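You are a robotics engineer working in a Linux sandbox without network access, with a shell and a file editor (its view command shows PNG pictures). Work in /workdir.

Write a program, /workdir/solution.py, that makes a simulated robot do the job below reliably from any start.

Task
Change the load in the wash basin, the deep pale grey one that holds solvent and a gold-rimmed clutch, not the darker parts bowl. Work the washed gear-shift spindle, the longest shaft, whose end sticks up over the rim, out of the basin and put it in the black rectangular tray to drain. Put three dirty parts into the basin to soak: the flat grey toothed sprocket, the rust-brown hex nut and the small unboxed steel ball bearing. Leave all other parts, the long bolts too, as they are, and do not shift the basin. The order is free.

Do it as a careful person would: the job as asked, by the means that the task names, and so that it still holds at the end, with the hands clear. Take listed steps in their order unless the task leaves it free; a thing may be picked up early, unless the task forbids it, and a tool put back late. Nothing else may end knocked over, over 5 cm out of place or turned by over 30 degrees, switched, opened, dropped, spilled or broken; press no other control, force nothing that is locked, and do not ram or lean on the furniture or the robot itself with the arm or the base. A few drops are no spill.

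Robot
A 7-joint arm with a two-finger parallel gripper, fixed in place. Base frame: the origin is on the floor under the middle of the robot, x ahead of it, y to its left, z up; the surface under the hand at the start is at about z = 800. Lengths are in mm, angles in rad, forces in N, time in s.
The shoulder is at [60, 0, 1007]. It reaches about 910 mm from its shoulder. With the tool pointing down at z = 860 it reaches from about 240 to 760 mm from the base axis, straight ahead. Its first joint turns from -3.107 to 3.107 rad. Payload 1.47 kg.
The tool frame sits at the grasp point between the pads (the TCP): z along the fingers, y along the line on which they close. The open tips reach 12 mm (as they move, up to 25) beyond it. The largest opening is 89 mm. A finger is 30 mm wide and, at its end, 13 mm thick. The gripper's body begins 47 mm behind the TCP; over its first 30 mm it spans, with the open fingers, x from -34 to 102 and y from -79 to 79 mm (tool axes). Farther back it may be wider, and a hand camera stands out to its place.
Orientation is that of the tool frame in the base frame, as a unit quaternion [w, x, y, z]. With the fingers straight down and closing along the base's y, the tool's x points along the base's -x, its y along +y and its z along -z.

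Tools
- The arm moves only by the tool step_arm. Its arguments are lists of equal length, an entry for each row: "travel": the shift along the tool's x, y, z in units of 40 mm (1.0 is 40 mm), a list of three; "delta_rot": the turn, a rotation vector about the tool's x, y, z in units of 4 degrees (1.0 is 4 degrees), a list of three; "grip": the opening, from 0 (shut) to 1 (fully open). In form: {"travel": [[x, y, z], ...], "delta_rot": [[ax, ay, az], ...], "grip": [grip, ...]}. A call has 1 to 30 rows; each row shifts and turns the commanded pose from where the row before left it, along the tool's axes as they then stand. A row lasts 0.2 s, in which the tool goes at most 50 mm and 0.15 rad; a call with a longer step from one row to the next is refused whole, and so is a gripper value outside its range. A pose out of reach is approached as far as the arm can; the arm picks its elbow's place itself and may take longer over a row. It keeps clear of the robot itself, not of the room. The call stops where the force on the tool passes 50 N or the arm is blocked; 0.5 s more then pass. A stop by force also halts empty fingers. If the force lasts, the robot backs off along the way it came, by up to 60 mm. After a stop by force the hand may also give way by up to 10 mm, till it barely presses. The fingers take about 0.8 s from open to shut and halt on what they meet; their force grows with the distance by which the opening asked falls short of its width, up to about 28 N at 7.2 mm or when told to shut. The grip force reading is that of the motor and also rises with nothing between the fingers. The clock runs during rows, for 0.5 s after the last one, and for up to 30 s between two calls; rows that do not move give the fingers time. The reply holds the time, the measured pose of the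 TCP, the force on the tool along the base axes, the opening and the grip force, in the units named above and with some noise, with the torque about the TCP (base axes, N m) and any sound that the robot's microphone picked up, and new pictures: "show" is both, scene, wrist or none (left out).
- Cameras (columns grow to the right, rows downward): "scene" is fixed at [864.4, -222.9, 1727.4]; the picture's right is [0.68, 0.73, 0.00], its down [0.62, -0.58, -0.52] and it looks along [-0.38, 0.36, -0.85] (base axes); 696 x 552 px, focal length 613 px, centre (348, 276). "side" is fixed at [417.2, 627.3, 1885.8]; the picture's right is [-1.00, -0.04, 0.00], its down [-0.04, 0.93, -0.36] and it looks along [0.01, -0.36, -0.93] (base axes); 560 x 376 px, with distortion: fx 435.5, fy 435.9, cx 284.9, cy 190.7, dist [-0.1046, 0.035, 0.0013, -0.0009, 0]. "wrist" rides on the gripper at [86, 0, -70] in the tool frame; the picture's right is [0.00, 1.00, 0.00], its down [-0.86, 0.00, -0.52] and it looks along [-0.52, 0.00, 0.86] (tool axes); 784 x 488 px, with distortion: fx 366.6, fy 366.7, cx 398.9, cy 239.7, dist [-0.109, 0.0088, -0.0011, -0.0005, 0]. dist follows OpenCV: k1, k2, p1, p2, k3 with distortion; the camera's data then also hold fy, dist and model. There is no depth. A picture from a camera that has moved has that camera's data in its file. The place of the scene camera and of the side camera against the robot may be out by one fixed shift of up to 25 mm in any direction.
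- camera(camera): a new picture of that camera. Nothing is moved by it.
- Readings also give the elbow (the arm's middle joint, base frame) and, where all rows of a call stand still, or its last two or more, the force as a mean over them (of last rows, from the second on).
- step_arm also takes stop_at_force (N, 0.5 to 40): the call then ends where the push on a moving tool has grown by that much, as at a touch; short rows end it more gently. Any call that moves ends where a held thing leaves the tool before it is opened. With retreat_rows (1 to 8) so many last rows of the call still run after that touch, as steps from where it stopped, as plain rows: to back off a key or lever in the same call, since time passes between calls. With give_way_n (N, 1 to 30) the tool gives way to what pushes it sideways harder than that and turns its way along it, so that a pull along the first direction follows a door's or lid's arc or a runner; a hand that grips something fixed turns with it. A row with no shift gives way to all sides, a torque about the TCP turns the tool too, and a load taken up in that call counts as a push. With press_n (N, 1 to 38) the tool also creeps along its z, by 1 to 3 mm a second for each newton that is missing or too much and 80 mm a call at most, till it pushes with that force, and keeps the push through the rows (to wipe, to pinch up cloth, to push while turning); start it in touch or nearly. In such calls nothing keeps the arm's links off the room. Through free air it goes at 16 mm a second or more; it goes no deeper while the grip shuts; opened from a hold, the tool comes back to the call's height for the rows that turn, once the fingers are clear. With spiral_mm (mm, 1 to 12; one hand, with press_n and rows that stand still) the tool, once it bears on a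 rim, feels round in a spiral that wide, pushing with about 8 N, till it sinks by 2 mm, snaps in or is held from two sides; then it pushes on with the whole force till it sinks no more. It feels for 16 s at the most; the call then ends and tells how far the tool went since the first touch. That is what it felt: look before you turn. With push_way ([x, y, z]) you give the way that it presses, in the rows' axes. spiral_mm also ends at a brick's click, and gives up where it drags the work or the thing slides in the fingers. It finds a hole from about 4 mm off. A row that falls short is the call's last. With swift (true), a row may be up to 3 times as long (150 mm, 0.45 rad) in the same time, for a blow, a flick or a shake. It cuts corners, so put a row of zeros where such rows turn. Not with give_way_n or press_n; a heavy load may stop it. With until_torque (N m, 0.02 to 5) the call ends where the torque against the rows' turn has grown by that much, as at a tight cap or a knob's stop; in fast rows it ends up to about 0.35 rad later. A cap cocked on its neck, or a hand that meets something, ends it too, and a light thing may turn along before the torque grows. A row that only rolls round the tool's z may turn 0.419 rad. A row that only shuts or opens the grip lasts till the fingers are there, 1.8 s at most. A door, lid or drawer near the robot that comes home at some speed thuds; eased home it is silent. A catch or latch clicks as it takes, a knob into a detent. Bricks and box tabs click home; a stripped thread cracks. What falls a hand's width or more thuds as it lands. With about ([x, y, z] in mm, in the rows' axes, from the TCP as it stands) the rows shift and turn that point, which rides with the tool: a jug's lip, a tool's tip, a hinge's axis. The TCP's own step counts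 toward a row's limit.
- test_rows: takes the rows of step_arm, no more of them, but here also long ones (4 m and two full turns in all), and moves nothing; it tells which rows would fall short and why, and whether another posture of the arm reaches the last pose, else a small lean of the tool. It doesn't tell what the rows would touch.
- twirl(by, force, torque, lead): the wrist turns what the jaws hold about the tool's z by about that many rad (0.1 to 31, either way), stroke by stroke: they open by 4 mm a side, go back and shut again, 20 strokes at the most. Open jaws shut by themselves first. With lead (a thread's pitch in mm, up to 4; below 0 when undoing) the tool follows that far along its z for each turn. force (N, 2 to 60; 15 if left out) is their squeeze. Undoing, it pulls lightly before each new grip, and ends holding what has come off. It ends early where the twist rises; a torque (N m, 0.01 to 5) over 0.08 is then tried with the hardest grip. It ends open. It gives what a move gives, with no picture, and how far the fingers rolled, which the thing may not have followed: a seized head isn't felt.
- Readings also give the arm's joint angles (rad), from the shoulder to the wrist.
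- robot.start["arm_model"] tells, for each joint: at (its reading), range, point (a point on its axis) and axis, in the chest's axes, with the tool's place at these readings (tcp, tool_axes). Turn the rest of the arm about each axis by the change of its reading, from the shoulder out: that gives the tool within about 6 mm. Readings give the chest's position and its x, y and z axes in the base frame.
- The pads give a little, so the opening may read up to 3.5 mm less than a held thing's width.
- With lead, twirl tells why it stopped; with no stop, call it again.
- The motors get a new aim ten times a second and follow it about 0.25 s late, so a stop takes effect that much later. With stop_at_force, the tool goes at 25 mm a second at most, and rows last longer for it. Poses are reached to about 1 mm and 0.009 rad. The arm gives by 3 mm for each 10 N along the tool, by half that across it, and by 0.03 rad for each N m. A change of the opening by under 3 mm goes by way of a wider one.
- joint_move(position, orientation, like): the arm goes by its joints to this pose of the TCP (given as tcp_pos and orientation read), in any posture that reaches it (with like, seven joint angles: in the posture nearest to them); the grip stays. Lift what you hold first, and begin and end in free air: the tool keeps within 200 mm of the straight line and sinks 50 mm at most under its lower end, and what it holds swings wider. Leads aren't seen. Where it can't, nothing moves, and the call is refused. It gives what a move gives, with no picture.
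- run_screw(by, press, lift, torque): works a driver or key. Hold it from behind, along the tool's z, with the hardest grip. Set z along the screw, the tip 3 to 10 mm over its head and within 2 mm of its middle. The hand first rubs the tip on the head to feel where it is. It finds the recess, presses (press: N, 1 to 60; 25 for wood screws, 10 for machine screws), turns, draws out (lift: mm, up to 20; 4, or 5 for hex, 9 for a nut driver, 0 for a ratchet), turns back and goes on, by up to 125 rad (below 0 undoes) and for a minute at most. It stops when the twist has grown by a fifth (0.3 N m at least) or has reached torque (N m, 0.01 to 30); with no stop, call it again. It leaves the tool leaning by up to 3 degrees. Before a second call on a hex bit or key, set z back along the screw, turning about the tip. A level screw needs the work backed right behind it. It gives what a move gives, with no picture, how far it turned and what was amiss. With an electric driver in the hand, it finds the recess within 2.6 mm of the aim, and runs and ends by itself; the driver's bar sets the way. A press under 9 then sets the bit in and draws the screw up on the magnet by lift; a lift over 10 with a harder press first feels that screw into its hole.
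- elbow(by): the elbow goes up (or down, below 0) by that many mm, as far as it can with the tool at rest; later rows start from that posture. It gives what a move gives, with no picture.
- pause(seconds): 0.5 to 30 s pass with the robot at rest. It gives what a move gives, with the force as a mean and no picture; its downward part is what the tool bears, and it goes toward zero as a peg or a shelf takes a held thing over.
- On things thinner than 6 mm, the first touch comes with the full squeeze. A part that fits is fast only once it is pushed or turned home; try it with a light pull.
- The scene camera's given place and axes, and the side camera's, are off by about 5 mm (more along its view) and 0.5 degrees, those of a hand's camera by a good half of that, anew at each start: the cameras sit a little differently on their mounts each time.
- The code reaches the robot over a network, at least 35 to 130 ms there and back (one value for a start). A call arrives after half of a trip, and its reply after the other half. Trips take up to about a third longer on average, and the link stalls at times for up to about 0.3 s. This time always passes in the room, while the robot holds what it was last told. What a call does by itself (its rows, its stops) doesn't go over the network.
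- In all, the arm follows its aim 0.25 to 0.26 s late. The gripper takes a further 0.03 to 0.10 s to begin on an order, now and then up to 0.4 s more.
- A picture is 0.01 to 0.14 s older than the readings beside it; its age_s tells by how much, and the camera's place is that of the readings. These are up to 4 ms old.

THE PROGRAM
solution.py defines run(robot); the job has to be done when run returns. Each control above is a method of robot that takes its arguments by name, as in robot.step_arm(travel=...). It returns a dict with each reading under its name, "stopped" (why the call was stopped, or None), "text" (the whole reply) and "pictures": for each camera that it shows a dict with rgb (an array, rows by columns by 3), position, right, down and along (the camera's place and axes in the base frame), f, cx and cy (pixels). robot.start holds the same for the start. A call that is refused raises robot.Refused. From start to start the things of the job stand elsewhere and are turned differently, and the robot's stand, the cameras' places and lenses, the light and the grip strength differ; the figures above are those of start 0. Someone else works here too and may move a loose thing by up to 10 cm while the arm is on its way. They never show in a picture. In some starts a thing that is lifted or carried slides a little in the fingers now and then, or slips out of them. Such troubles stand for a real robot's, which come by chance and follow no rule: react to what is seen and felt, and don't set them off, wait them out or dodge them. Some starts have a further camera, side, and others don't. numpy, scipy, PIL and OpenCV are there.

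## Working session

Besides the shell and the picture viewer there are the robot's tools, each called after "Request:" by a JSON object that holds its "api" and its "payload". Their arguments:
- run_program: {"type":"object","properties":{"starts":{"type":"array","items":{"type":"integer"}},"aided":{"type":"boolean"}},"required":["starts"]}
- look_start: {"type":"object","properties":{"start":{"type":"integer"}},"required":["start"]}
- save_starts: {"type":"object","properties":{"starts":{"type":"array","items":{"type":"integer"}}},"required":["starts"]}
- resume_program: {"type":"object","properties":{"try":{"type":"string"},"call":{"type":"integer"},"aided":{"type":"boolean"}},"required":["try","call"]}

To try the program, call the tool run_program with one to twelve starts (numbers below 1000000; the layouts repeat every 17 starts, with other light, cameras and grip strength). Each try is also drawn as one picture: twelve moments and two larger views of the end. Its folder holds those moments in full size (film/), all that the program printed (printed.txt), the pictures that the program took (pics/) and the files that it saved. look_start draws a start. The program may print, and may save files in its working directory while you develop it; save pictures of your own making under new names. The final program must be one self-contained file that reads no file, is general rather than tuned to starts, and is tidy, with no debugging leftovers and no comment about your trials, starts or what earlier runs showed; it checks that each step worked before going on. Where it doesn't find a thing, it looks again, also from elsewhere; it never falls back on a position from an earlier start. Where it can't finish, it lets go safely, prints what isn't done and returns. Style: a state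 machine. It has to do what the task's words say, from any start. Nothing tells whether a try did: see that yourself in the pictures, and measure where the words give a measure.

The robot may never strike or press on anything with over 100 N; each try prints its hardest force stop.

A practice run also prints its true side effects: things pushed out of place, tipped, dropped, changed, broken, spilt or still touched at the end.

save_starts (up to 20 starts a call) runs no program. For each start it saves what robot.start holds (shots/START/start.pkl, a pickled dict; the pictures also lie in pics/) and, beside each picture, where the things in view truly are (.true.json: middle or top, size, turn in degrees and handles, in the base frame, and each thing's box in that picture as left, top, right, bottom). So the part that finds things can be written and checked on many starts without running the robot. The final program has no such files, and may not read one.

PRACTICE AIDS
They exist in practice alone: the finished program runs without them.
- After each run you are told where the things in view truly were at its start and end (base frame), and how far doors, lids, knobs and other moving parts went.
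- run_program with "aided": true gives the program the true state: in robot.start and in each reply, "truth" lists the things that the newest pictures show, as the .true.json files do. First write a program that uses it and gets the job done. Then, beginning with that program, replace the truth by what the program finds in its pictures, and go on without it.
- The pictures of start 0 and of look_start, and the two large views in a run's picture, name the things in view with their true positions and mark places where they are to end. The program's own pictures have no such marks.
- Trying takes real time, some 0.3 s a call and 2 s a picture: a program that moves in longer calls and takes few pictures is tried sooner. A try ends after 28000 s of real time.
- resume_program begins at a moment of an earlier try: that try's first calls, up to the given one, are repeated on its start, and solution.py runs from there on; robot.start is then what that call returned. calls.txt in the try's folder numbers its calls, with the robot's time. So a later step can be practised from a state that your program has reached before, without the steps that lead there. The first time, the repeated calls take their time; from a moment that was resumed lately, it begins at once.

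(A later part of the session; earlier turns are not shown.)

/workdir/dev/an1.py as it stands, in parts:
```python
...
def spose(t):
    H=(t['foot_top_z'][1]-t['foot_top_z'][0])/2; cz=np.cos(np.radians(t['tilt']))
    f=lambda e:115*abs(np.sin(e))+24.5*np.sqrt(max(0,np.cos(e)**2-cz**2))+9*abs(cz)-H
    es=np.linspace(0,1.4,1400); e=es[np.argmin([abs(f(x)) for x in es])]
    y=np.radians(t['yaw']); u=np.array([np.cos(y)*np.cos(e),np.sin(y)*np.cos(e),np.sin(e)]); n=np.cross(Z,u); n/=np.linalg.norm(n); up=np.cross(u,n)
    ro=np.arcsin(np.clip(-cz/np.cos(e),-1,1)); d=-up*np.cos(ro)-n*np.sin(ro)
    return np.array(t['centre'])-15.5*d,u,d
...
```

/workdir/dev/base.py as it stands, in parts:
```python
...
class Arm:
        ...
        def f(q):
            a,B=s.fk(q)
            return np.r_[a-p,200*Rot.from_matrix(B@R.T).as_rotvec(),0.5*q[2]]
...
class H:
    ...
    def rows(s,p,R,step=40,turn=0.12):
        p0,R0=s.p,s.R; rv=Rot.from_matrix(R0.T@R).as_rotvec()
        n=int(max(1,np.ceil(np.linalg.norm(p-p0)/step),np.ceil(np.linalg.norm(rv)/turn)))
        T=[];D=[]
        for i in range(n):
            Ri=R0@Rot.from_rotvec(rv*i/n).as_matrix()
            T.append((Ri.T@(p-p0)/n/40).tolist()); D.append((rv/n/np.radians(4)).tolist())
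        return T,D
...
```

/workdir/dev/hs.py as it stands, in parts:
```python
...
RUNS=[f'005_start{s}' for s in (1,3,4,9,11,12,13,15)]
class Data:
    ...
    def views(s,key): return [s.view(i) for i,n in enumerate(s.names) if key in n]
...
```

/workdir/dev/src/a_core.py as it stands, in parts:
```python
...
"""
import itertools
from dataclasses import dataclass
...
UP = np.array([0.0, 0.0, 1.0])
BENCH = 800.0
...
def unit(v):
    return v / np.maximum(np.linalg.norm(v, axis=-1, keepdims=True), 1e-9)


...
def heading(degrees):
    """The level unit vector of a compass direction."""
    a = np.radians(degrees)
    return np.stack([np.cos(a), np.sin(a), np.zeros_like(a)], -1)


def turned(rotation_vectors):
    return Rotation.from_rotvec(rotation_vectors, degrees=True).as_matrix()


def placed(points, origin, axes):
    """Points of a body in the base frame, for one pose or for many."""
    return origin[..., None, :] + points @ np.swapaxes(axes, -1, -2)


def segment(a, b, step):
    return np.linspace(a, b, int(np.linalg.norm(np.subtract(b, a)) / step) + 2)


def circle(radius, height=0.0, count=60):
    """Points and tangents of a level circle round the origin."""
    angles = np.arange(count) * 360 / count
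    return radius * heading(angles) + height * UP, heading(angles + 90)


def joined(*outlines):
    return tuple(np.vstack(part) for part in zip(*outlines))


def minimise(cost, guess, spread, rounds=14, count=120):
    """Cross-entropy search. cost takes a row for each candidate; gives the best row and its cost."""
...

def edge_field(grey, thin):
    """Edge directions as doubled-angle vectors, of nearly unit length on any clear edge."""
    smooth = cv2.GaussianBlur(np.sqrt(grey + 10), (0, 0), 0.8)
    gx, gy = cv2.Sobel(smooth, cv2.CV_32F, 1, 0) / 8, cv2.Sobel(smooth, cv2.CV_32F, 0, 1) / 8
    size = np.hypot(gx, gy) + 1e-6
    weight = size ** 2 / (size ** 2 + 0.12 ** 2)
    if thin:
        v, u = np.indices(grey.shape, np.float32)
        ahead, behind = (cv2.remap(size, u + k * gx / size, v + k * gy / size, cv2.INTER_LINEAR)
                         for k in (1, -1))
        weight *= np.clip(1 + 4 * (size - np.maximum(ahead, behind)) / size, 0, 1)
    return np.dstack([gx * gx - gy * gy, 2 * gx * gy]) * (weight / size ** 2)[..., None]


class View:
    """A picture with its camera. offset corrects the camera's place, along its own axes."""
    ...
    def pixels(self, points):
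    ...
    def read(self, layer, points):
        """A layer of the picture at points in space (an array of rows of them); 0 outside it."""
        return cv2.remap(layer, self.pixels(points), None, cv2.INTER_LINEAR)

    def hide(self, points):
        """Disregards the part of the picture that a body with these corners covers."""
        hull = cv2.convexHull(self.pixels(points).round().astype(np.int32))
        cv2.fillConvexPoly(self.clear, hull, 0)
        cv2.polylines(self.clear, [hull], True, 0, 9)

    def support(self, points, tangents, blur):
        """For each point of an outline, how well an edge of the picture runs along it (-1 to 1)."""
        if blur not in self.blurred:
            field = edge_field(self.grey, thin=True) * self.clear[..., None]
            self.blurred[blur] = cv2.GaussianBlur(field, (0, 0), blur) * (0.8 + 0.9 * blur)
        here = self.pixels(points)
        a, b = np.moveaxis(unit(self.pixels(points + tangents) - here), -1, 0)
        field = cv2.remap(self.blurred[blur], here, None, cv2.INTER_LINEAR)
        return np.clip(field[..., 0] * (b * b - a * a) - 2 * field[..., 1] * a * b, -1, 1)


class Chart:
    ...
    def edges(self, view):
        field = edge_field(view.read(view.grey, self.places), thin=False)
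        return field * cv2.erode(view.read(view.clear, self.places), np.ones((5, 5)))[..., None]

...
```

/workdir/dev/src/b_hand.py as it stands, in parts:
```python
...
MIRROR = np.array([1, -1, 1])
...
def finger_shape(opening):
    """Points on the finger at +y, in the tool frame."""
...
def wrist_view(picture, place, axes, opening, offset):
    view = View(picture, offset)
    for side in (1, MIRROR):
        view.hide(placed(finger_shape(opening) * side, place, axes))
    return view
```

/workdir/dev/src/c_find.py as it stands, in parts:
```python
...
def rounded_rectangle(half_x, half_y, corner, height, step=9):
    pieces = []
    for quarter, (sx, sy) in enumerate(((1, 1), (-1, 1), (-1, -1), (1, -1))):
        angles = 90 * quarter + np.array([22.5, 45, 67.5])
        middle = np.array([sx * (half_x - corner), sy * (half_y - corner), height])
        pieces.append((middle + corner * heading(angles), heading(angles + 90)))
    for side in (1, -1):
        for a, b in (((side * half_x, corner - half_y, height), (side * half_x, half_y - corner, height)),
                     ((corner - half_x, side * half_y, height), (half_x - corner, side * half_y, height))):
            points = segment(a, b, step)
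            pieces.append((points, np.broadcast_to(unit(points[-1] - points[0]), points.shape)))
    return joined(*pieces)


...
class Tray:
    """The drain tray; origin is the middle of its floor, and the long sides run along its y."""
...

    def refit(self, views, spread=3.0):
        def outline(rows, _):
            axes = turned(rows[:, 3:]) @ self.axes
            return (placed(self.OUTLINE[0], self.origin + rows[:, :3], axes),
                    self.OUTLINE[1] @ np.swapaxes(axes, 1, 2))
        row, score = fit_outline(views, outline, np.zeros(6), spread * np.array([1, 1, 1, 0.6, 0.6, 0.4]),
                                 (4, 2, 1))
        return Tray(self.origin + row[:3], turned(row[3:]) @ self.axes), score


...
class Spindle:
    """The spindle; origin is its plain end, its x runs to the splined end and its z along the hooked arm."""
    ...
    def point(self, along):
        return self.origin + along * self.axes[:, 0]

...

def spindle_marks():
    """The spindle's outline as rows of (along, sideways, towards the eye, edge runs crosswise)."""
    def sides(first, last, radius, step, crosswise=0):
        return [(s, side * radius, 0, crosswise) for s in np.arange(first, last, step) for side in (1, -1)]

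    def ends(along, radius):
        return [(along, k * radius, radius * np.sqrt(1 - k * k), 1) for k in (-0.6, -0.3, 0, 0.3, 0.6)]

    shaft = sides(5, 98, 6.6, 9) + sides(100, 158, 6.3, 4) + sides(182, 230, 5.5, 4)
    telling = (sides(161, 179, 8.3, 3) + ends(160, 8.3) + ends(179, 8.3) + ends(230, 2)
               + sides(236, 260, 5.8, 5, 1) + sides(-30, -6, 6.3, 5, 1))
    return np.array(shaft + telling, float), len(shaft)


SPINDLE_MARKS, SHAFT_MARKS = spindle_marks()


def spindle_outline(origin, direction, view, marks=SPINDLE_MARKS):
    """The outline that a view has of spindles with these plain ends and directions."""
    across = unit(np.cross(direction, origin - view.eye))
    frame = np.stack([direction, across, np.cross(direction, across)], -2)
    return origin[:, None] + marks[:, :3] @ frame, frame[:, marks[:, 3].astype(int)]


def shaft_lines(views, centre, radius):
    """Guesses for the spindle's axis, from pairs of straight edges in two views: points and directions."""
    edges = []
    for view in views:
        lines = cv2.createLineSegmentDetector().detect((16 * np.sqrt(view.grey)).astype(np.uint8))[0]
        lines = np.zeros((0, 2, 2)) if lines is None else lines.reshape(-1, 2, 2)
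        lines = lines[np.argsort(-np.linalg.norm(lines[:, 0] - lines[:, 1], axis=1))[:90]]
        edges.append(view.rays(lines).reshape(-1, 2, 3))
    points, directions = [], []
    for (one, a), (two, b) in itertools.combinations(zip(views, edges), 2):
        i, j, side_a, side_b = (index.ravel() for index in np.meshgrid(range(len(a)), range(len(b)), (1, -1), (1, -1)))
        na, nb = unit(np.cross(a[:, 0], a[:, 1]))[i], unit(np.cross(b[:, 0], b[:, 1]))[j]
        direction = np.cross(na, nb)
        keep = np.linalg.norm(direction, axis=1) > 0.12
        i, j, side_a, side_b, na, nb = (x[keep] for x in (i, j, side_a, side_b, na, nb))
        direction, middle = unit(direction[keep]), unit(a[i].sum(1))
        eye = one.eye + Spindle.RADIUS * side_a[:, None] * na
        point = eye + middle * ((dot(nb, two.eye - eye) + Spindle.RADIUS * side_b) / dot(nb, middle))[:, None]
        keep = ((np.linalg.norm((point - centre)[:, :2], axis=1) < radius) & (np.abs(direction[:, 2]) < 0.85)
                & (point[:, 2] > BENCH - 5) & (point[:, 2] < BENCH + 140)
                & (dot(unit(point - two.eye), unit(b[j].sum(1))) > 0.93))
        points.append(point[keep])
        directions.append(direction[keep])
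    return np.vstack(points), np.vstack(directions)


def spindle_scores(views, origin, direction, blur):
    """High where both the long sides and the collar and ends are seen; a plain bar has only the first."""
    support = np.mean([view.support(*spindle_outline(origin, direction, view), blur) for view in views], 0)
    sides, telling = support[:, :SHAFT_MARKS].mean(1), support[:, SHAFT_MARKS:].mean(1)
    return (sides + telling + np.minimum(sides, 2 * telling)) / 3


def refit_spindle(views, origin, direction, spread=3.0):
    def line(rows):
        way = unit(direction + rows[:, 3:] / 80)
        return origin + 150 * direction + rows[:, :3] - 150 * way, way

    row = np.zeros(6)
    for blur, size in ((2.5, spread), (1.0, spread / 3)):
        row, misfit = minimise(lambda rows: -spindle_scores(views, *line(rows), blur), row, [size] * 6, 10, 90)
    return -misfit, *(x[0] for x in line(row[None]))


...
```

View /workdir/dev/a.png

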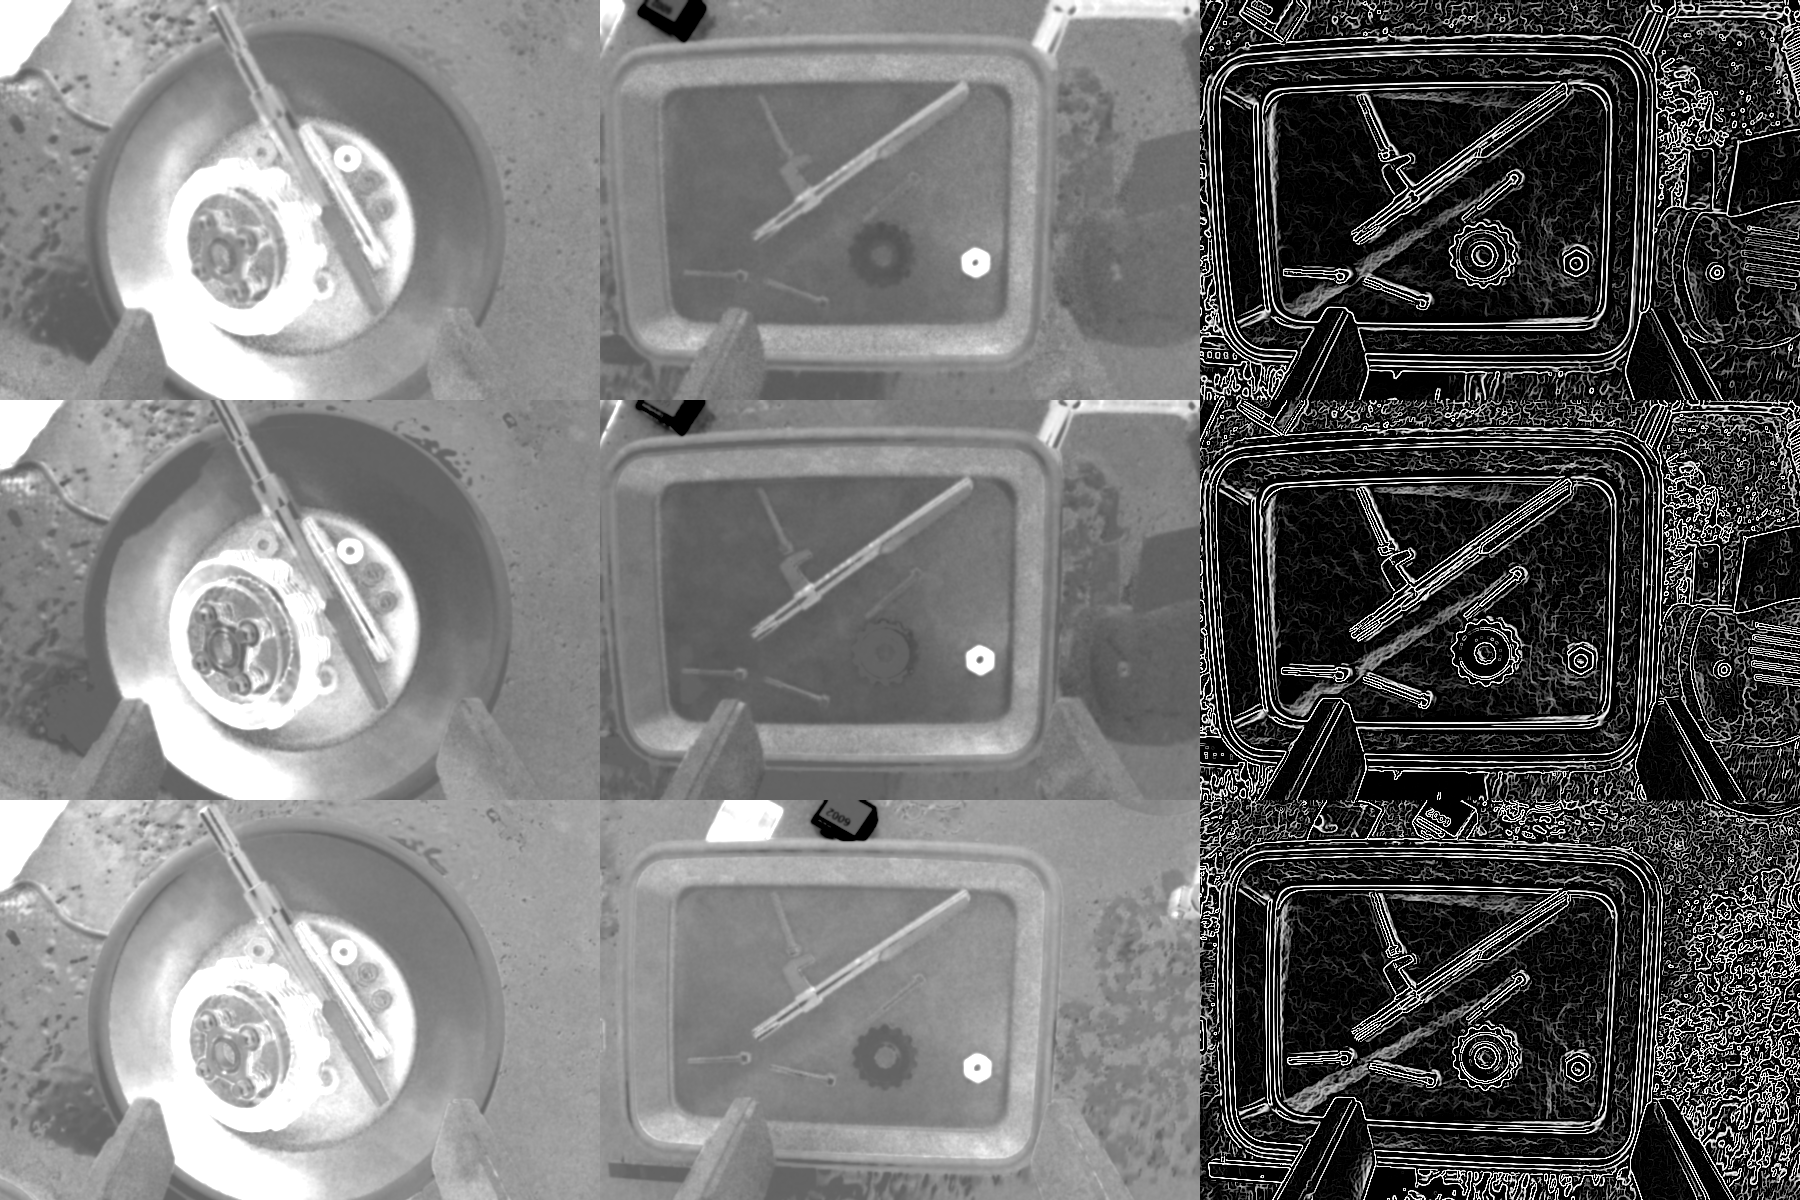

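```bash
cd /workdir/dev && python - <<'E'
p='/workdir/dev/src/c_find.py'; s=open(p).read()
a=s.index('def spindle_marks():'); b=s.index('def shaft_lines(')
s=s[:a]+'''def spindle_marks():
    """Rows of (along, sideways, towards the eye, 1 if the edge runs crosswise, weight).

    The spindle's outline counts for it; edges that run on beside or beyond it count against it.
    """
    def sides(first, last, radius, step, weight):
        return [(s, side * radius, 0, 0, weight) for s in np.arange(first, last, step) for side in (1, -1)]

    def end(along, radius):
        return [(along, k * radius, radius * np.sqrt(1 - k * k), 1, 1) for k in (-0.5, 0, 0.5)]

    marks = np.array(sides(5, 98, 6.6, 10, 1) + sides(5, 98, 14, 20, -1)
                     + sides(102, 158, 6.3, 6, 1.5) + sides(102, 158, 10.5, 12, -2)
                     + sides(162, 179, 8.3, 5, 1.5) + sides(184, 230, 5.5, 6, 1.5) + sides(184, 230, 9.5, 12, -2)
                     + end(0, 3) + end(160, 8.3) + end(179, 8.3) + end(230, 2)
                     + sides(237, 260, 5.5, 10, -2) + sides(-28, -6, 6.3, 10, -2))
    marks[:, 4] /= marks[marks[:, 4] > 0, 4].sum()
    return marks


SPINDLE_MARKS = spindle_marks()


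def spindle_scores(views, origin, direction, blur, marks=SPINDLE_MARKS):
    """How well the views show spindles with these plain ends and directions (0 to 1)."""
    total = 0
    for view in views:
        across = unit(np.cross(direction, origin - view.eye))
        frame = np.stack([direction, across, np.cross(direction, across)], -2)
        support = view.support(origin[:, None] + marks[:, :3] @ frame, frame[:, marks[:, 3].astype(int)], blur)
        total += np.maximum(support, 0) @ marks[:, 4]
    return total / len(views)


'''+s[b:]
a=s.index('def spindle_scores(views, origin, direction, blur):'); b=s.index('def refit_spindle(')
s=s[:a]+s[b:]
a=s.index('def refit_spindle(')
s=s[:a]+'''def refit_spindle(views, origin, direction, spread=2.0):
    def line(rows):
        way = unit(direction + rows[:, 3:] / 80)
        return origin + 150 * direction + rows[:, :3] - 150 * way, way

    row = np.zeros(6)
    for blur, size in ((1.6, spread), (1.0, spread / 2)):
        row, misfit = minimise(lambda rows: -spindle_scores(views, *line(rows), blur), row, [size] * 6, 10, 90)
    return -misfit, *(x[0] for x in line(row[None]))


def with_arm(views, origin, direction):
    """The spindle on this axis, turned so that its hooked arm fits the views, and how well that fits."""
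    down = unit(np.cross(direction, np.cross(direction, UP)))
    arms = turned(np.arange(-108, 109, 4)[:, None] * direction) @ down
    axes = np.stack([np.broadcast_to(direction, arms.shape), np.cross(arms, direction), arms], -1)
    corners = np.array([(160.5, 0, 9), (160.5, 0, 27), (144, 0, 26), (144, 0, 33),
                        (160, 0, 38), (172, 0, 37), (174, 0, 9)])
    points, tangents = joined(*[straight(a, b, 3) for a, b in zip(corners, corners[1:])])
    points = placed(points, origin, axes)
    support, seen = 0, 0.3
    for view in views:
        face_on = np.abs(axes[:, :, 1] @ unit(origin + Spindle.COLLAR * direction - view.eye))
        support += face_on * view.support(points, tangents @ np.swapaxes(axes, 1, 2), 1.6).mean(1)
        seen += face_on
    score = support / seen - (points[..., 2].min(1) < BENCH - 4)
    best = np.argmax(score - 0.1 * arms[:, 2])
    return Spindle(origin, axes[best]), score[best]


def find_spindle(views, centre, radius):
    """The spindle within a radius of a place, from three or more views; None if it isn't there."""
    points, directions = shaft_lines(views, centre, radius)
    strip = np.array([(s, side * out, 0, 0, weight) for s in range(-48, 49, 12) for side in (1, -1)
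                      for out, weight in ((Spindle.RADIUS, 1), (12, -0.7))])
    if not len(points):
        return None
    strong = spindle_scores(views, points[:30000], directions[:30000], 1.6, strip)
    slide = np.tile(np.arange(0, Spindle.LENGTH, 4.0), 2)[:, None]
    signs = np.repeat([1, -1], len(slide) // 2)[:, None]
    guesses = []
    for k in np.argsort(-strong)[:120]:
        way = signs * directions[k]
        origin = points[k] - slide * way
        scores = spindle_scores(views, origin, way, 1.6)
        guesses.append((scores.max(), origin[scores.argmax()], way[scores.argmax()]))
    guesses.sort(key=lambda guess: -guess[0])
    fits = []
    for _, origin, direction in guesses[:8]:
        score, origin, direction = refit_spindle(views, origin, direction)
        spindle, arm_score = with_arm(views, origin, direction)
        fits.append((score + 0.4 * arm_score, spindle))
    score, spindle = max(fits, key=lambda fit: fit[0])
    find_spindle.score = score; find_spindle.all=np.array([f[0] for f in fits])
    return spindle if score > 0.25 else None
'''
s=s.replace('''            points = segment(a, b, step)
            pieces.append((points, np.broadcast_to(unit(points[-1] - points[0]), points.shape)))
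''','''            pieces.append(straight(a, b, step))
''')
open(p,'w').write(s)
p='/workdir/dev/src/a_core.py'; s=open(p).read()
s=s.replace('''def circle(radius''','''def straight(a, b, step):
    """Points and tangents of a straight edge."""
    points = segment(a, b, step)
    return points, np.broadcast_to(unit(points[-1] - points[0]), points.shape)


def circle(radius''')
s=s.replace('''def edge_field(grey, thin):
    """Edge directions as doubled-angle vectors, of nearly unit length on any clear edge."""
    smooth = cv2.GaussianBlur(np.sqrt(grey + 10), (0, 0), 0.8)
    gx, gy = cv2.Sobel(smooth, cv2.CV_32F, 1, 0) / 8, cv2.Sobel(smooth, cv2.CV_32F, 0, 1) / 8
    size = np.hypot(gx, gy) + 1e-6
''','''def edge_field(rgb, thin):
    """Edge directions as doubled-angle vectors, of nearly unit length on any clear edge."""
    light = np.sqrt(rgb.mean(2) + 10)
    smooth = cv2.GaussianBlur(np.dstack([light, (rgb[..., 0] - rgb[..., 2]) / light]), (0, 0), 0.8)
    gx, gy = cv2.Sobel(smooth, cv2.CV_32F, 1, 0) / 8, cv2.Sobel(smooth, cv2.CV_32F, 0, 1) / 8
    stronger = np.argmax(gx * gx + gy * gy, 2)[..., None]
    gx, gy = (np.take_along_axis(g, stronger, 2)[..., 0] for g in (gx, gy))
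    size = np.hypot(gx, gy) + 1e-6
''').replace('np.indices(grey.shape','np.indices(size.shape').replace('edge_field(self.grey,','edge_field(self.rgb,').replace('edge_field(view.read(view.grey,','edge_field(view.read(view.rgb,').replace('0.12 ** 2','0.15 ** 2')
open(p,'w').write(s)
E
cat > t3.py <<'E'
from hs import *
ims=[]
for run in RUNS:
    D=Data(run); bv=D.views('basin')[:3]; t0=time.time()
    for vs in (bv,D.views('tray')[2:4],D.views('tray')[2:4]+D.views('above')[:1]):
        cc,u,d=spose(vs[0].T['gear-shift spindle']); sp=find_spindle(vs,cc,200)
        if sp is None: print('   NONE',find_spindle.score); continue
        print(run,find_spindle.all,sp.point(169)-(cc+54*u),sp.axes[:,0]-u,sp.axes[:,2]-d)
    for vs in (D.views('tray')[:2],[D.view(i) for i in range(4)],D.views('basin')[3:]): find_spindle(vs,cc,300); print('     absent' ,find_spindle.score)
    print('   time',time.time()-t0)
E
python t3.py
```

```text
005_start1 [0.54 0.54 0.54 0.54 0.54 0.54 0.54 0.54] [ 0.48  0.2  -0.88] [ 0.01 -0.   -0.01] [-0.03  0.03 -0.02]
005_start1 [0.44 0.44 0.44 0.43 0.44 0.48 0.44 0.44] [ 35.67 143.95 -13.57] [ 1.6  -0.8   0.05] [-0.76  0.35 -0.19]
005_start1 [0.47 0.47 0.47 0.46 0.44 0.44 0.47 0.47] [ 35.33 143.99 -13.49] [ 1.6  -0.8   0.05] [-0.76  0.35 -0.19]
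     absent 0.4972874311689405
     absent 0.4666544213810828
     absent 0.41015517502207555
   time 26.126240730285645
005_start3 [0.48 0.48 0.48 0.48 0.48 0.48 0.48 0.42] [0.67 1.65 0.45] [ 0.    0.   -0.01] [ 0.01 -0.02  0.01]
005_start3 [0.46 0.46 0.46 0.48 0.46 0.47 0.39 0.45] [ -52.28 -192.18   31.03] [-0.42 -0.79 -0.08] [-0.78 -1.1  -0.73]
005_start3 [0.46 0.45 0.46 0.46 0.46 0.46 0.45 0.45] [ 27.   140.82  -8.81] [ 1.56 -0.86  0.11] [-0.79 -1.47 -0.31]
     absent 0.473152450175345
     absent 0.4334846504124734
     absent 0.47125310540801696
   time 26.464182138442993
005_start4 [0.5  0.5  0.51 0.51 0.51 0.51 0.5  0.51] [ 0.12  1.65 -0.29] [ 0.  0. -0.] [ 0.01 -0.02  0.01]
005_start4 [0.5  0.49 0.48 0.51 0.48 0.51 0.43 0.44] [ 22.78 138.96  -5.94] [ 1.57 -0.84  0.06] [-0.82  0.38  0.43]
005_start4 [0.45 0.45 0.45 0.43 0.46 0.46 0.45 0.45] [ -1.27   3.11 -26.09] [-0.01 -0.01 -0.03] [-0.01  0.01  0.22]
     absent 0.5203337400099864
     absent 0.3592436043318928
     absent 0.5200743144892275
   time 27.139188528060913
005_start9 [0.51 0.51 0.51 0.51 0.51 0.48 0.51 0.51] [-1.48  0.68  1.58] [-0.  0. -0.] [-0.07  0.08 -0.04]
005_start9 [0.52 0.52 0.53 0.51 0.43 0.43 0.52 0.43] [ -42.3  -193.89   31.33] [-0.43 -0.81 -0.07] [-0.78 -1.04 -0.76]
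005_start9 [0.49 0.43 0.58 0.59 0.48 0.48 0.51 0.48] [ -0.54   1.91 -10.84] [-0.   -0.01  0.07] [0.   0.01 0.15]
     absent 0.527559123704078
     absent 0.4208019219534269
     absent 0.38959060260894757
   time 27.032426357269287
005_start11 [0.51 0.51 0.51 0.52 0.51 0.51 0.51 0.51] [ 0.26  0.98 -1.2 ] [ 0.    0.01 -0.01] [-0.04  0.02 -0.02]
005_start11 [0.51 0.51 0.51 0.51 0.51 0.51 0.46 0.46] [ 25.01 132.52 -11.03] [ 1.51 -0.89  0.09] [-0.86  0.44  0.41]
005_start11 [0.44 0.47 0.47 0.46 0.43 0.47 0.55 0.43] [-0.56  1.22 -8.73] [-0.01 -0.01  0.08] [0.   0.01 0.14]
     absent 0.5128102753105725
     absent 0.3437586993089665
     absent 0.42950153514952893
   time 25.942667961120605
005_start12 [0.52 0.52 0.52 0.52 0.52 0.52 0.52 0.52] [-0.01 -0.42 -2.14] [ 0.01  0.   -0.02] [-0.04  0.02 -0.03]
005_start12 [0.48 0.48 0.46 0.46 0.48 0.48 0.37 0.4 ] [-48.6  135.71  -9.71] [-0.43 -0.74 -0.11] [-0.88 -1.52 -0.1 ]
005_start12 [0.46 0.46 0.44 0.46 0.41 0.41 0.46 0.44] [ 26.09 132.71  -7.97] [ 1.55 -0.89  0.06] [-0.78  0.4   0.45]
     absent 0.4732037060316351
     absent 0.3739857842207111
     absent 0.413498070070766
   time 26.658732891082764
005_start13 [0.52 0.52 0.52 0.52 0.52 0.52 0.52 0.52] [ 0.81  0.86 -0.14] [ 0.   -0.   -0.01] [-0.03  0.03 -0.02]
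005_start13 [0.48 0.48 0.5  0.48 0.5  0.47 0.4  0.42] [ 24.55 138.47  -6.  ] [ 1.57 -0.84  0.06] [-0.81  0.38  0.43]
005_start13 [0.48 0.48 0.47 0.48 0.46 0.46 0.46 0.46] [ 26.73 139.22  -8.29] [ 1.56 -0.87  0.12] [-0.79 -1.47 -0.31]
     absent 0.4862748333837103
     absent 0.453739721887071
     absent 0.4685821353303553
   time 18.297528505325317
005_start15 [0.53 0.53 0.53 0.53 0.53 0.53 0.53 0.53] [ 0.23  1.72 -0.42] [ 0.    0.   -0.01] [-0.03  0.03 -0.02]
005_start15 [0.46 0.41 0.47 0.41 0.42 0.46 0.41 0.42] [ 30.33 138.07  -9.83] [ 1.56 -0.85  0.1 ] [-0.75  0.4  -0.12]
005_start15 [0.48 0.48 0.48 0.48 0.49 0.46 0.46 0.45] [ 28.27 131.39  -0.2 ] [ 1.54 -0.93  0.21] [-0.58  0.15 -0.53]
     absent 0.4857400338926414
     absent 0.47260226293924756
     absent 0.5546410330975469
   time 27.645602464675903
```

```bash
cd /workdir/dev && python - <<'E'
p='/workdir/dev/src/a_core.py'; s=open(p).read()
s=s.replace('''    def hide(self, points):
        """Disregards the part of the picture that a body with these corners covers."""
        hull = cv2.convexHull(self.pixels(points).round().astype(np.int32))
        cv2.fillConvexPoly(self.clear, hull, 0)
        cv2.polylines(self.clear, [hull], True, 0, 9)
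''','''    def without(self, *bodies):
        """This view, disregarding what convex bodies with the given corners cover."""
        view = copy.copy(self)
        view.clear, view.blurred = self.clear.copy(), {}
        for corners in bodies:
            hull = cv2.convexHull(self.pixels(corners).round().astype(np.int32))
            cv2.fillConvexPoly(view.clear, hull, 0)
            cv2.polylines(view.clear, [hull], True, 0, 9)
        return view
''').replace('import itertools','import copy\nimport itertools')
open(p,'w').write(s)
p='/workdir/dev/src/b_hand.py'; s=open(p).read()
s=s.replace('''    view = View(picture, offset)
    for side in (1, MIRROR):
        view.hide(placed(finger_shape(opening) * side, place, axes))
    return view
''','''    fingers = [placed(finger_shape(opening) * side, place, axes) for side in (1, MIRROR)]
    return View(picture, offset).without(*fingers)
''')
open(p,'w').write(s)
p='/workdir/dev/src/c_find.py'; s=open(p).read()
s=s.replace('''    def refit(self, views, spread=3.0):
        def outline(rows, _):''','''    def walls(self):
        """The corners of the walls and rim, in short pieces."""
        corners = self.HALF * np.array([(1, 1), (-1, 1), (-1, -1), (1, -1), (1, 1)])
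        foot = np.vstack([segment(a, b, 40)[:-1] for a, b in zip(corners, corners[1:])])
        rings = [np.insert(foot * (1 + out / self.HALF), 2, height, axis=1)
                 for out, height in ((-3, 0), (10, self.HEIGHT), (25, self.HEIGHT), (25, self.HEIGHT - 8))]
        sections = placed(np.stack(rings, 1), self.origin, self.axes)
        return np.hstack([sections, np.roll(sections, 1, 0)])

    def refit(self, views, spread=3.0):
        def outline(rows, _):''')
s=s.replace('''        lines = lines[np.argsort''','''        u, v = lines.mean(1).astype(int).T
        lines = lines[view.clear[v, u] > 0]
        lines = lines[np.argsort''')
open(p,'w').write(s)
E
cat > t3.py <<'E'
from hs import *
ims=[]
for run in RUNS:
    D=Data(run); bv=D.views('basin')[:3]; t0=time.time(); tv=D.views('tray'); tt=tv[0].T['drain tray']
    tr,_=Tray(np.array(tt['centre'])-22*UP,turned([0,-2,tt['yaw']-180])).refit(tv[2:4]); W=lambda vs:[v.without(*tr.walls()) for v in vs]
    for vs in (bv,tv[2:4],tv[2:4]+D.views('above')[:1]):
        cc,u,d=spose(vs[0].T['gear-shift spindle']); sp=find_spindle(W(vs),cc,200)
        if sp is None: print('   NONE',find_spindle.score); continue
        print(run,find_spindle.all,sp.point(169)-(cc+54*u),sp.axes[:,0]-u,sp.axes[:,2]-d)
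    for vs in (tv[:2],[D.view(i) for i in range(1,3)],D.views('basin')[3:]):
        sp=find_spindle(W(vs),cc,500); print('     absent' ,find_spindle.score, sp and sp.point(115))
    print('   time',time.time()-t0)
E
python t3.py
```

```text
005_start1 [0.54 0.54 0.54 0.54 0.54 0.54 0.54 0.54] [ 0.47  0.18 -0.83] [ 0.01 -0.   -0.01] [-0.03  0.03 -0.02]
005_start1 [0.41 0.42 0.42 0.41 0.42 0.42 0.42 0.47] [ -2.13   1.92 -20.54] [ 0.03  0.   -0.19] [ 0.03 -0.05 -0.05]
005_start1 [0.48 0.48 0.48 0.48 0.48 0.48 0.48 0.48] [ -1.09   1.61 -24.27] [-0.01 -0.   -0.05] [0.   0.01 0.08]
     absent 0.5607756692560167 [319.4  254.41 872.43]
     absent 0.5219572680460871 [275.01 311.72 877.43]
     absent 0.5186969246656602 [926.34 101.22 833.21]
   time 24.518333673477173
005_start3 [0.48 0.48 0.48 0.48 0.48 0.48 0.48 0.42] [0.67 1.65 0.45] [ 0.    0.   -0.01] [ 0.01 -0.02  0.01]
005_start3 [0.41 0.41 0.41 0.41 0.4  0.41 0.4  0.41] [ 60.01 -90.19  -0.9 ] [ 1.14 -1.64 -0.09] [-1.45 -0.96 -0.55]
005_start3 [0.44 0.44 0.44 0.44 0.44 0.44 0.44 0.44] [ -1.28   2.9  -25.82] [-0.01 -0.01 -0.06] [0.   0.01 0.08]
     absent 0.5147365470450339 [316.32 296.73 865.82]
     absent 0.48332776600762284 [276.96 345.9  875.16]
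     absent 0.5964080484863324 [939.81 157.89 813.29]
   time 24.997442722320557
005_start4 [0.5  0.5  0.51 0.51 0.51 0.51 0.51 0.51] [ 0.1   1.66 -0.26] [ 0.  0. -0.] [ 0.01 -0.02  0.01]
005_start4 [0.44 0.44 0.44 0.44 0.44 0.44 0.5  0.4 ] [-1.42  1.21 -4.13] [0.03 0.02 0.03] [ 0.03 -0.03  0.15]
005_start4 [0.47 0.47 0.47 0.47 0.41 0.47 0.56 0.47] [ 0.24  2.27 -8.62] [-0.   -0.01  0.1 ] [-0.    0.01  0.09]
     absent 0.5761185944949455 [341.78 403.99 919.8 ]
     absent 0.5059690996254814 [280.65 404.87 850.58]
     absent 0.5183664349574701 [715.19 455.48 799.35]
   time 25.515609741210938
005_start9 [0.51 0.51 0.51 0.51 0.51 0.48 0.51 0.51] [-1.48  0.68  1.58] [-0.  0. -0.] [-0.07  0.08 -0.04]
005_start9 [0.4  0.54 0.54 0.54 0.41 0.41 0.54 0.41] [-1.15 -0.02 -1.23] [ 0.01  0.01 -0.04] [ 0.02 -0.01  0.08]
005_start9 [0.53 0.53 0.59 0.53 0.59 0.49 0.49 0.53] [-0.19  1.3  -9.13] [-0.   -0.01  0.09] [-0.    0.01  0.09]
     absent 0.6073210607675628 [316.77 363.63 874.13]
     absent 0.48998849753248935 [277.16 431.54 847.27]
     absent 0.4169096876868661 [929.8  208.28 828.32]
   time 25.510053873062134
005_start11 [0.51 0.51 0.51 0.51 0.52 0.52 0.51 0.51] [ 0.26  0.98 -1.2 ] [ 0.    0.01 -0.01] [-0.04  0.02 -0.02]
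005_start11 [0.41 0.43 0.51 0.39 0.54 0.4  0.4  0.39] [ 0.    0.37 -8.51] [-0.01 -0.01  0.08] [-0.    0.01  0.07]
005_start11 [0.55 0.55 0.55 0.55 0.55 0.55 0.56 0.56] [-0.55  1.15 -8.36] [-0.01 -0.01  0.07] [-0.    0.01  0.07]
     absent 0.5701644162046333 [373.01 315.34 883.49]
     absent 0.423957057102872 [310.29 374.6  852.67]
     absent 0.5769110802645445 [977.45 153.24 826.92]
   time 24.2754065990448
005_start12 [0.52 0.52 0.52 0.52 0.52 0.52 0.52 0.52] [-0.01 -0.42 -2.14] [ 0.01  0.   -0.02] [-0.04  0.02 -0.03]
005_start12 [0.38 0.39 0.39 0.39 0.39 0.38 0.39 0.39] [ 47.98 -82.81   3.17] [ 1.1  -1.66  0.1 ] [-1.48 -1.05 -0.42]
005_start12 [0.52 0.53 0.53 0.53 0.53 0.53 0.53 0.53] [-1.44  1.82 -7.73] [0.02 0.   0.1 ] [ 0.01 -0.    0.1 ]
     absent 0.41525293802261637 [301.66 457.23 885.37]
     absent 0.4770605694154445 [293.43 304.87 868.94]
     absent 0.553350482688684 [940.69 165.37 817.43]
   time 23.442100286483765
005_start13 [0.52 0.52 0.52 0.52 0.52 0.52 0.52 0.52] [ 0.81  0.86 -0.14] [ 0.   -0.   -0.01] [-0.03  0.03 -0.02]
005_start13 [0.41 0.47 0.41 0.42 0.41 0.41 0.5  0.41] [ 0.46 -0.1   5.32] [ 0.03  0.02 -0.09] [ 0.03 -0.04  0.02]
005_start13 [0.46 0.46 0.46 0.48 0.46 0.54 0.43 0.46] [ 1.8   1.44 -5.28] [ 0.   -0.01  0.09] [0.   0.01 0.09]
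     absent 0.5953617169324141 [317.16 261.34 871.49]
     absent 0.5513727167744198 [275.31 312.41 876.74]
     absent 0.5778780236246952 [907.85  83.49 887.23]
   time 25.932650089263916
005_start15 [0.53 0.53 0.53 0.53 0.53 0.53 0.53 0.53] [ 0.23  1.72 -0.42] [ 0.    0.   -0.01] [-0.03  0.03 -0.02]
005_start15 [0.41 0.41 0.41 0.41 0.41 0.41 0.41 0.42] [ 56.8  -83.69  -0.94] [ 1.14 -1.63  0.08] [-1.42 -1.08 -0.49]
005_start15 [0.41 0.43 0.43 0.43 0.44 0.43 0.43 0.52] [-0.36  1.25 -1.62] [ 0.02  0.01 -0.06] [ 0.02 -0.01  0.15]
     absent 0.5990750101105579 [304.62 312.34 849.8 ]
     absent 0.46184287268571705 [246.99 -79.19 903.95]
     absent 0.5658739708731784 [899.35 131.17 860.72]
   time 21.597205877304077
```

```bash
cd /workdir/dev && cat > t7.py <<'E'
from hs import *
import matplotlib
E
cat > t7.py <<'E'
from hs import *
for name,dz,R in (('front sprocket',3.5,33),('worn ball bearing',4.5,20),('rusty nut',6,16)):
  prof=[];har=[];red=[];ed=[]
  for run in RUNS:
    D=Data(run)
    for v in D.views('above')+D.views('close'):
        if name not in v.T: continue
        c=np.array(v.T[name]['centre'])+dz*UP
        if np.hypot(*(c-v.eye)[:2])>110 or c[2]<800: continue
        rr=np.arange(0,R,1.); P=c+rr[:,None,None]*heading(np.arange(0,360,3.))[None]
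        I=v.read(v.rgb,P); g=I.mean(2); prof.append(np.log(g+10).mean(1)-np.log(g+10)[int(R*.55)].mean())
        red.append(((I[...,0]-I[...,1])/(g+20)).mean(1))
        F=np.abs(np.fft.rfft(np.log(g+10),axis=1))/120; har.append(F)
        ed.append(v.support(P,np.broadcast_to(heading(np.arange(0,360,3.)+90),P.shape),1.).mean(1))
  print(name,len(prof)); print(' prof',np.mean(prof,0)); print(' sd  ',np.std(prof,0)); print(' edge',np.mean(ed,0)); print(' red',np.mean(red,0))
  H=np.mean(har,0); print(' harm r28',H[min(28,len(H)-6),:20],'\n n=14/6',H[:,14 if R>30 else 6],'\n n=15',H[:,15])
E
python t7.py
```

```text
front sprocket 24
 prof [-0.22 -0.23 -0.26 -0.31 -0.38 -0.46 -0.56 -0.66 -0.72 -0.5  -0.05  0.14  0.15  0.07 -0.04 -0.    0.01  0.    0.   -0.   -0.02 -0.14 -0.26 -0.16 -0.07 -0.08 -0.17 -0.34 -0.47 -0.54 -0.58 -0.54 -0.48]
 sd   [0.21 0.2  0.19 0.18 0.16 0.14 0.16 0.19 0.21 0.14 0.14 0.13 0.13 0.09 0.05 0.02 0.01 0.   0.   0.   0.01 0.09 0.09 0.06 0.04 0.04 0.06 0.07 0.07 0.08 0.08 0.11 0.12]
 edge [-0.    0.02  0.1   0.2   0.21  0.16  0.13  0.12  0.2   0.5   0.43  0.15  0.18  0.42  0.43  0.18  0.03  0.01  0.02  0.04  0.2   0.49  0.59  0.44  0.16  0.06  0.12  0.09  0.05  0.16  0.21  0.17  0.11]
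 red [0.03 0.03 0.03 0.03 0.04 0.04 0.04 0.04 0.05 0.04 0.02 0.02 0.02 0.02 0.02 0.01 0.01 0.01 0.01 0.01 0.01 0.01 0.01 0.01 0.01 0.01 0.02 0.02 0.02 0.03 0.03 0.03 0.03]
 harm r28 [4.95 0.16 0.04 0.03 0.02 0.02 0.01 0.01 0.01 0.01 0.01 0.03 0.08 0.14 0.17 0.06 0.02 0.01 0.01 0.01] 
 n=14/6 [0.   0.   0.   0.   0.   0.   0.   0.01 0.01 0.02 0.03 0.01 0.   0.   0.01 0.   0.   0.   0.   0.   0.   0.   0.01 0.01 0.01 0.01 0.06 0.17 0.2  0.13 0.04 0.02 0.01] 
 n=15 [0.   0.   0.   0.   0.   0.   0.   0.   0.01 0.01 0.02 0.01 0.   0.   0.   0.   0.   0.   0.   0.   0.   0.   0.01 0.   0.   0.01 0.03 0.06 0.06 0.06 0.05 0.03 0.02]
worn ball bearing 30
 prof [-0.6  -0.61 -0.63 -0.66 -0.67 -0.67 -0.64 -0.26  0.31  0.39  0.12  0.    0.02  0.05  0.31  0.4   0.13 -0.14 -0.15 -0.12]
 sd   [0.42 0.42 0.41 0.39 0.37 0.33 0.28 0.14 0.2  0.21 0.07 0.   0.05 0.05 0.13 0.2  0.13 0.12 0.13 0.14]
 edge [0.01 0.02 0.02 0.03 0.05 0.08 0.23 0.56 0.56 0.55 0.57 0.3  0.19 0.42 0.57 0.55 0.59 0.34 0.19 0.17]
 red [0.06 0.06 0.06 0.06 0.06 0.06 0.06 0.05 0.03 0.03 0.03 0.03 0.03 0.03 0.03 0.03 0.05 0.07 0.07 0.08]
 harm r28 [4.94 0.11 0.07 0.04 0.03 0.04 0.03 0.02 0.01 0.01 0.01 0.01 0.01 0.01 0.01 0.01 0.01 0.01 0.01 0.01] 
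 n=14/6 [0.   0.   0.   0.   0.01 0.01 0.01 0.02 0.03 0.03 0.02 0.02 0.03 0.02 0.03 0.03 0.03 0.02 0.02 0.02] 
 n=15 [0.   0.   0.   0.   0.   0.   0.   0.01 0.01 0.   0.01 0.01 0.01 0.01 0.01 0.01 0.01 0.01 0.01 0.01]
rusty nut 38
 prof [-1.5  -1.45 -1.36 -1.29 -1.23 -1.01 -0.51 -0.12  0.   -0.01 -0.13 -0.34 -0.44 -0.43 -0.38 -0.32]
 sd   [0.61 0.48 0.34 0.27 0.22 0.2  0.08 0.06 0.   0.02 0.08 0.13 0.19 0.22 0.22 0.21]
 edge [ 0.02  0.03 -0.    0.02  0.19  0.48  0.55  0.28  0.07  0.12  0.38  0.58  0.46  0.23  0.16  0.15]
 red [0.18 0.18 0.2  0.24 0.29 0.37 0.37 0.33 0.32 0.31 0.31 0.27 0.19 0.12 0.08 0.05]
 harm r28 [4.95 0.13 0.06 0.02 0.03 0.06 0.05 0.03 0.01 0.01 0.01 0.01 0.01 0.01 0.01 0.   0.   0.   0.   0.  ] 
 n=14/6 [0.   0.   0.01 0.02 0.03 0.02 0.01 0.01 0.   0.01 0.05 0.06 0.05 0.04 0.04 0.02] 
 n=15 [0.   0.   0.   0.   0.   0.   0.   0.   0.   0.   0.   0.01 0.01 0.01 0.01 0.01]
```

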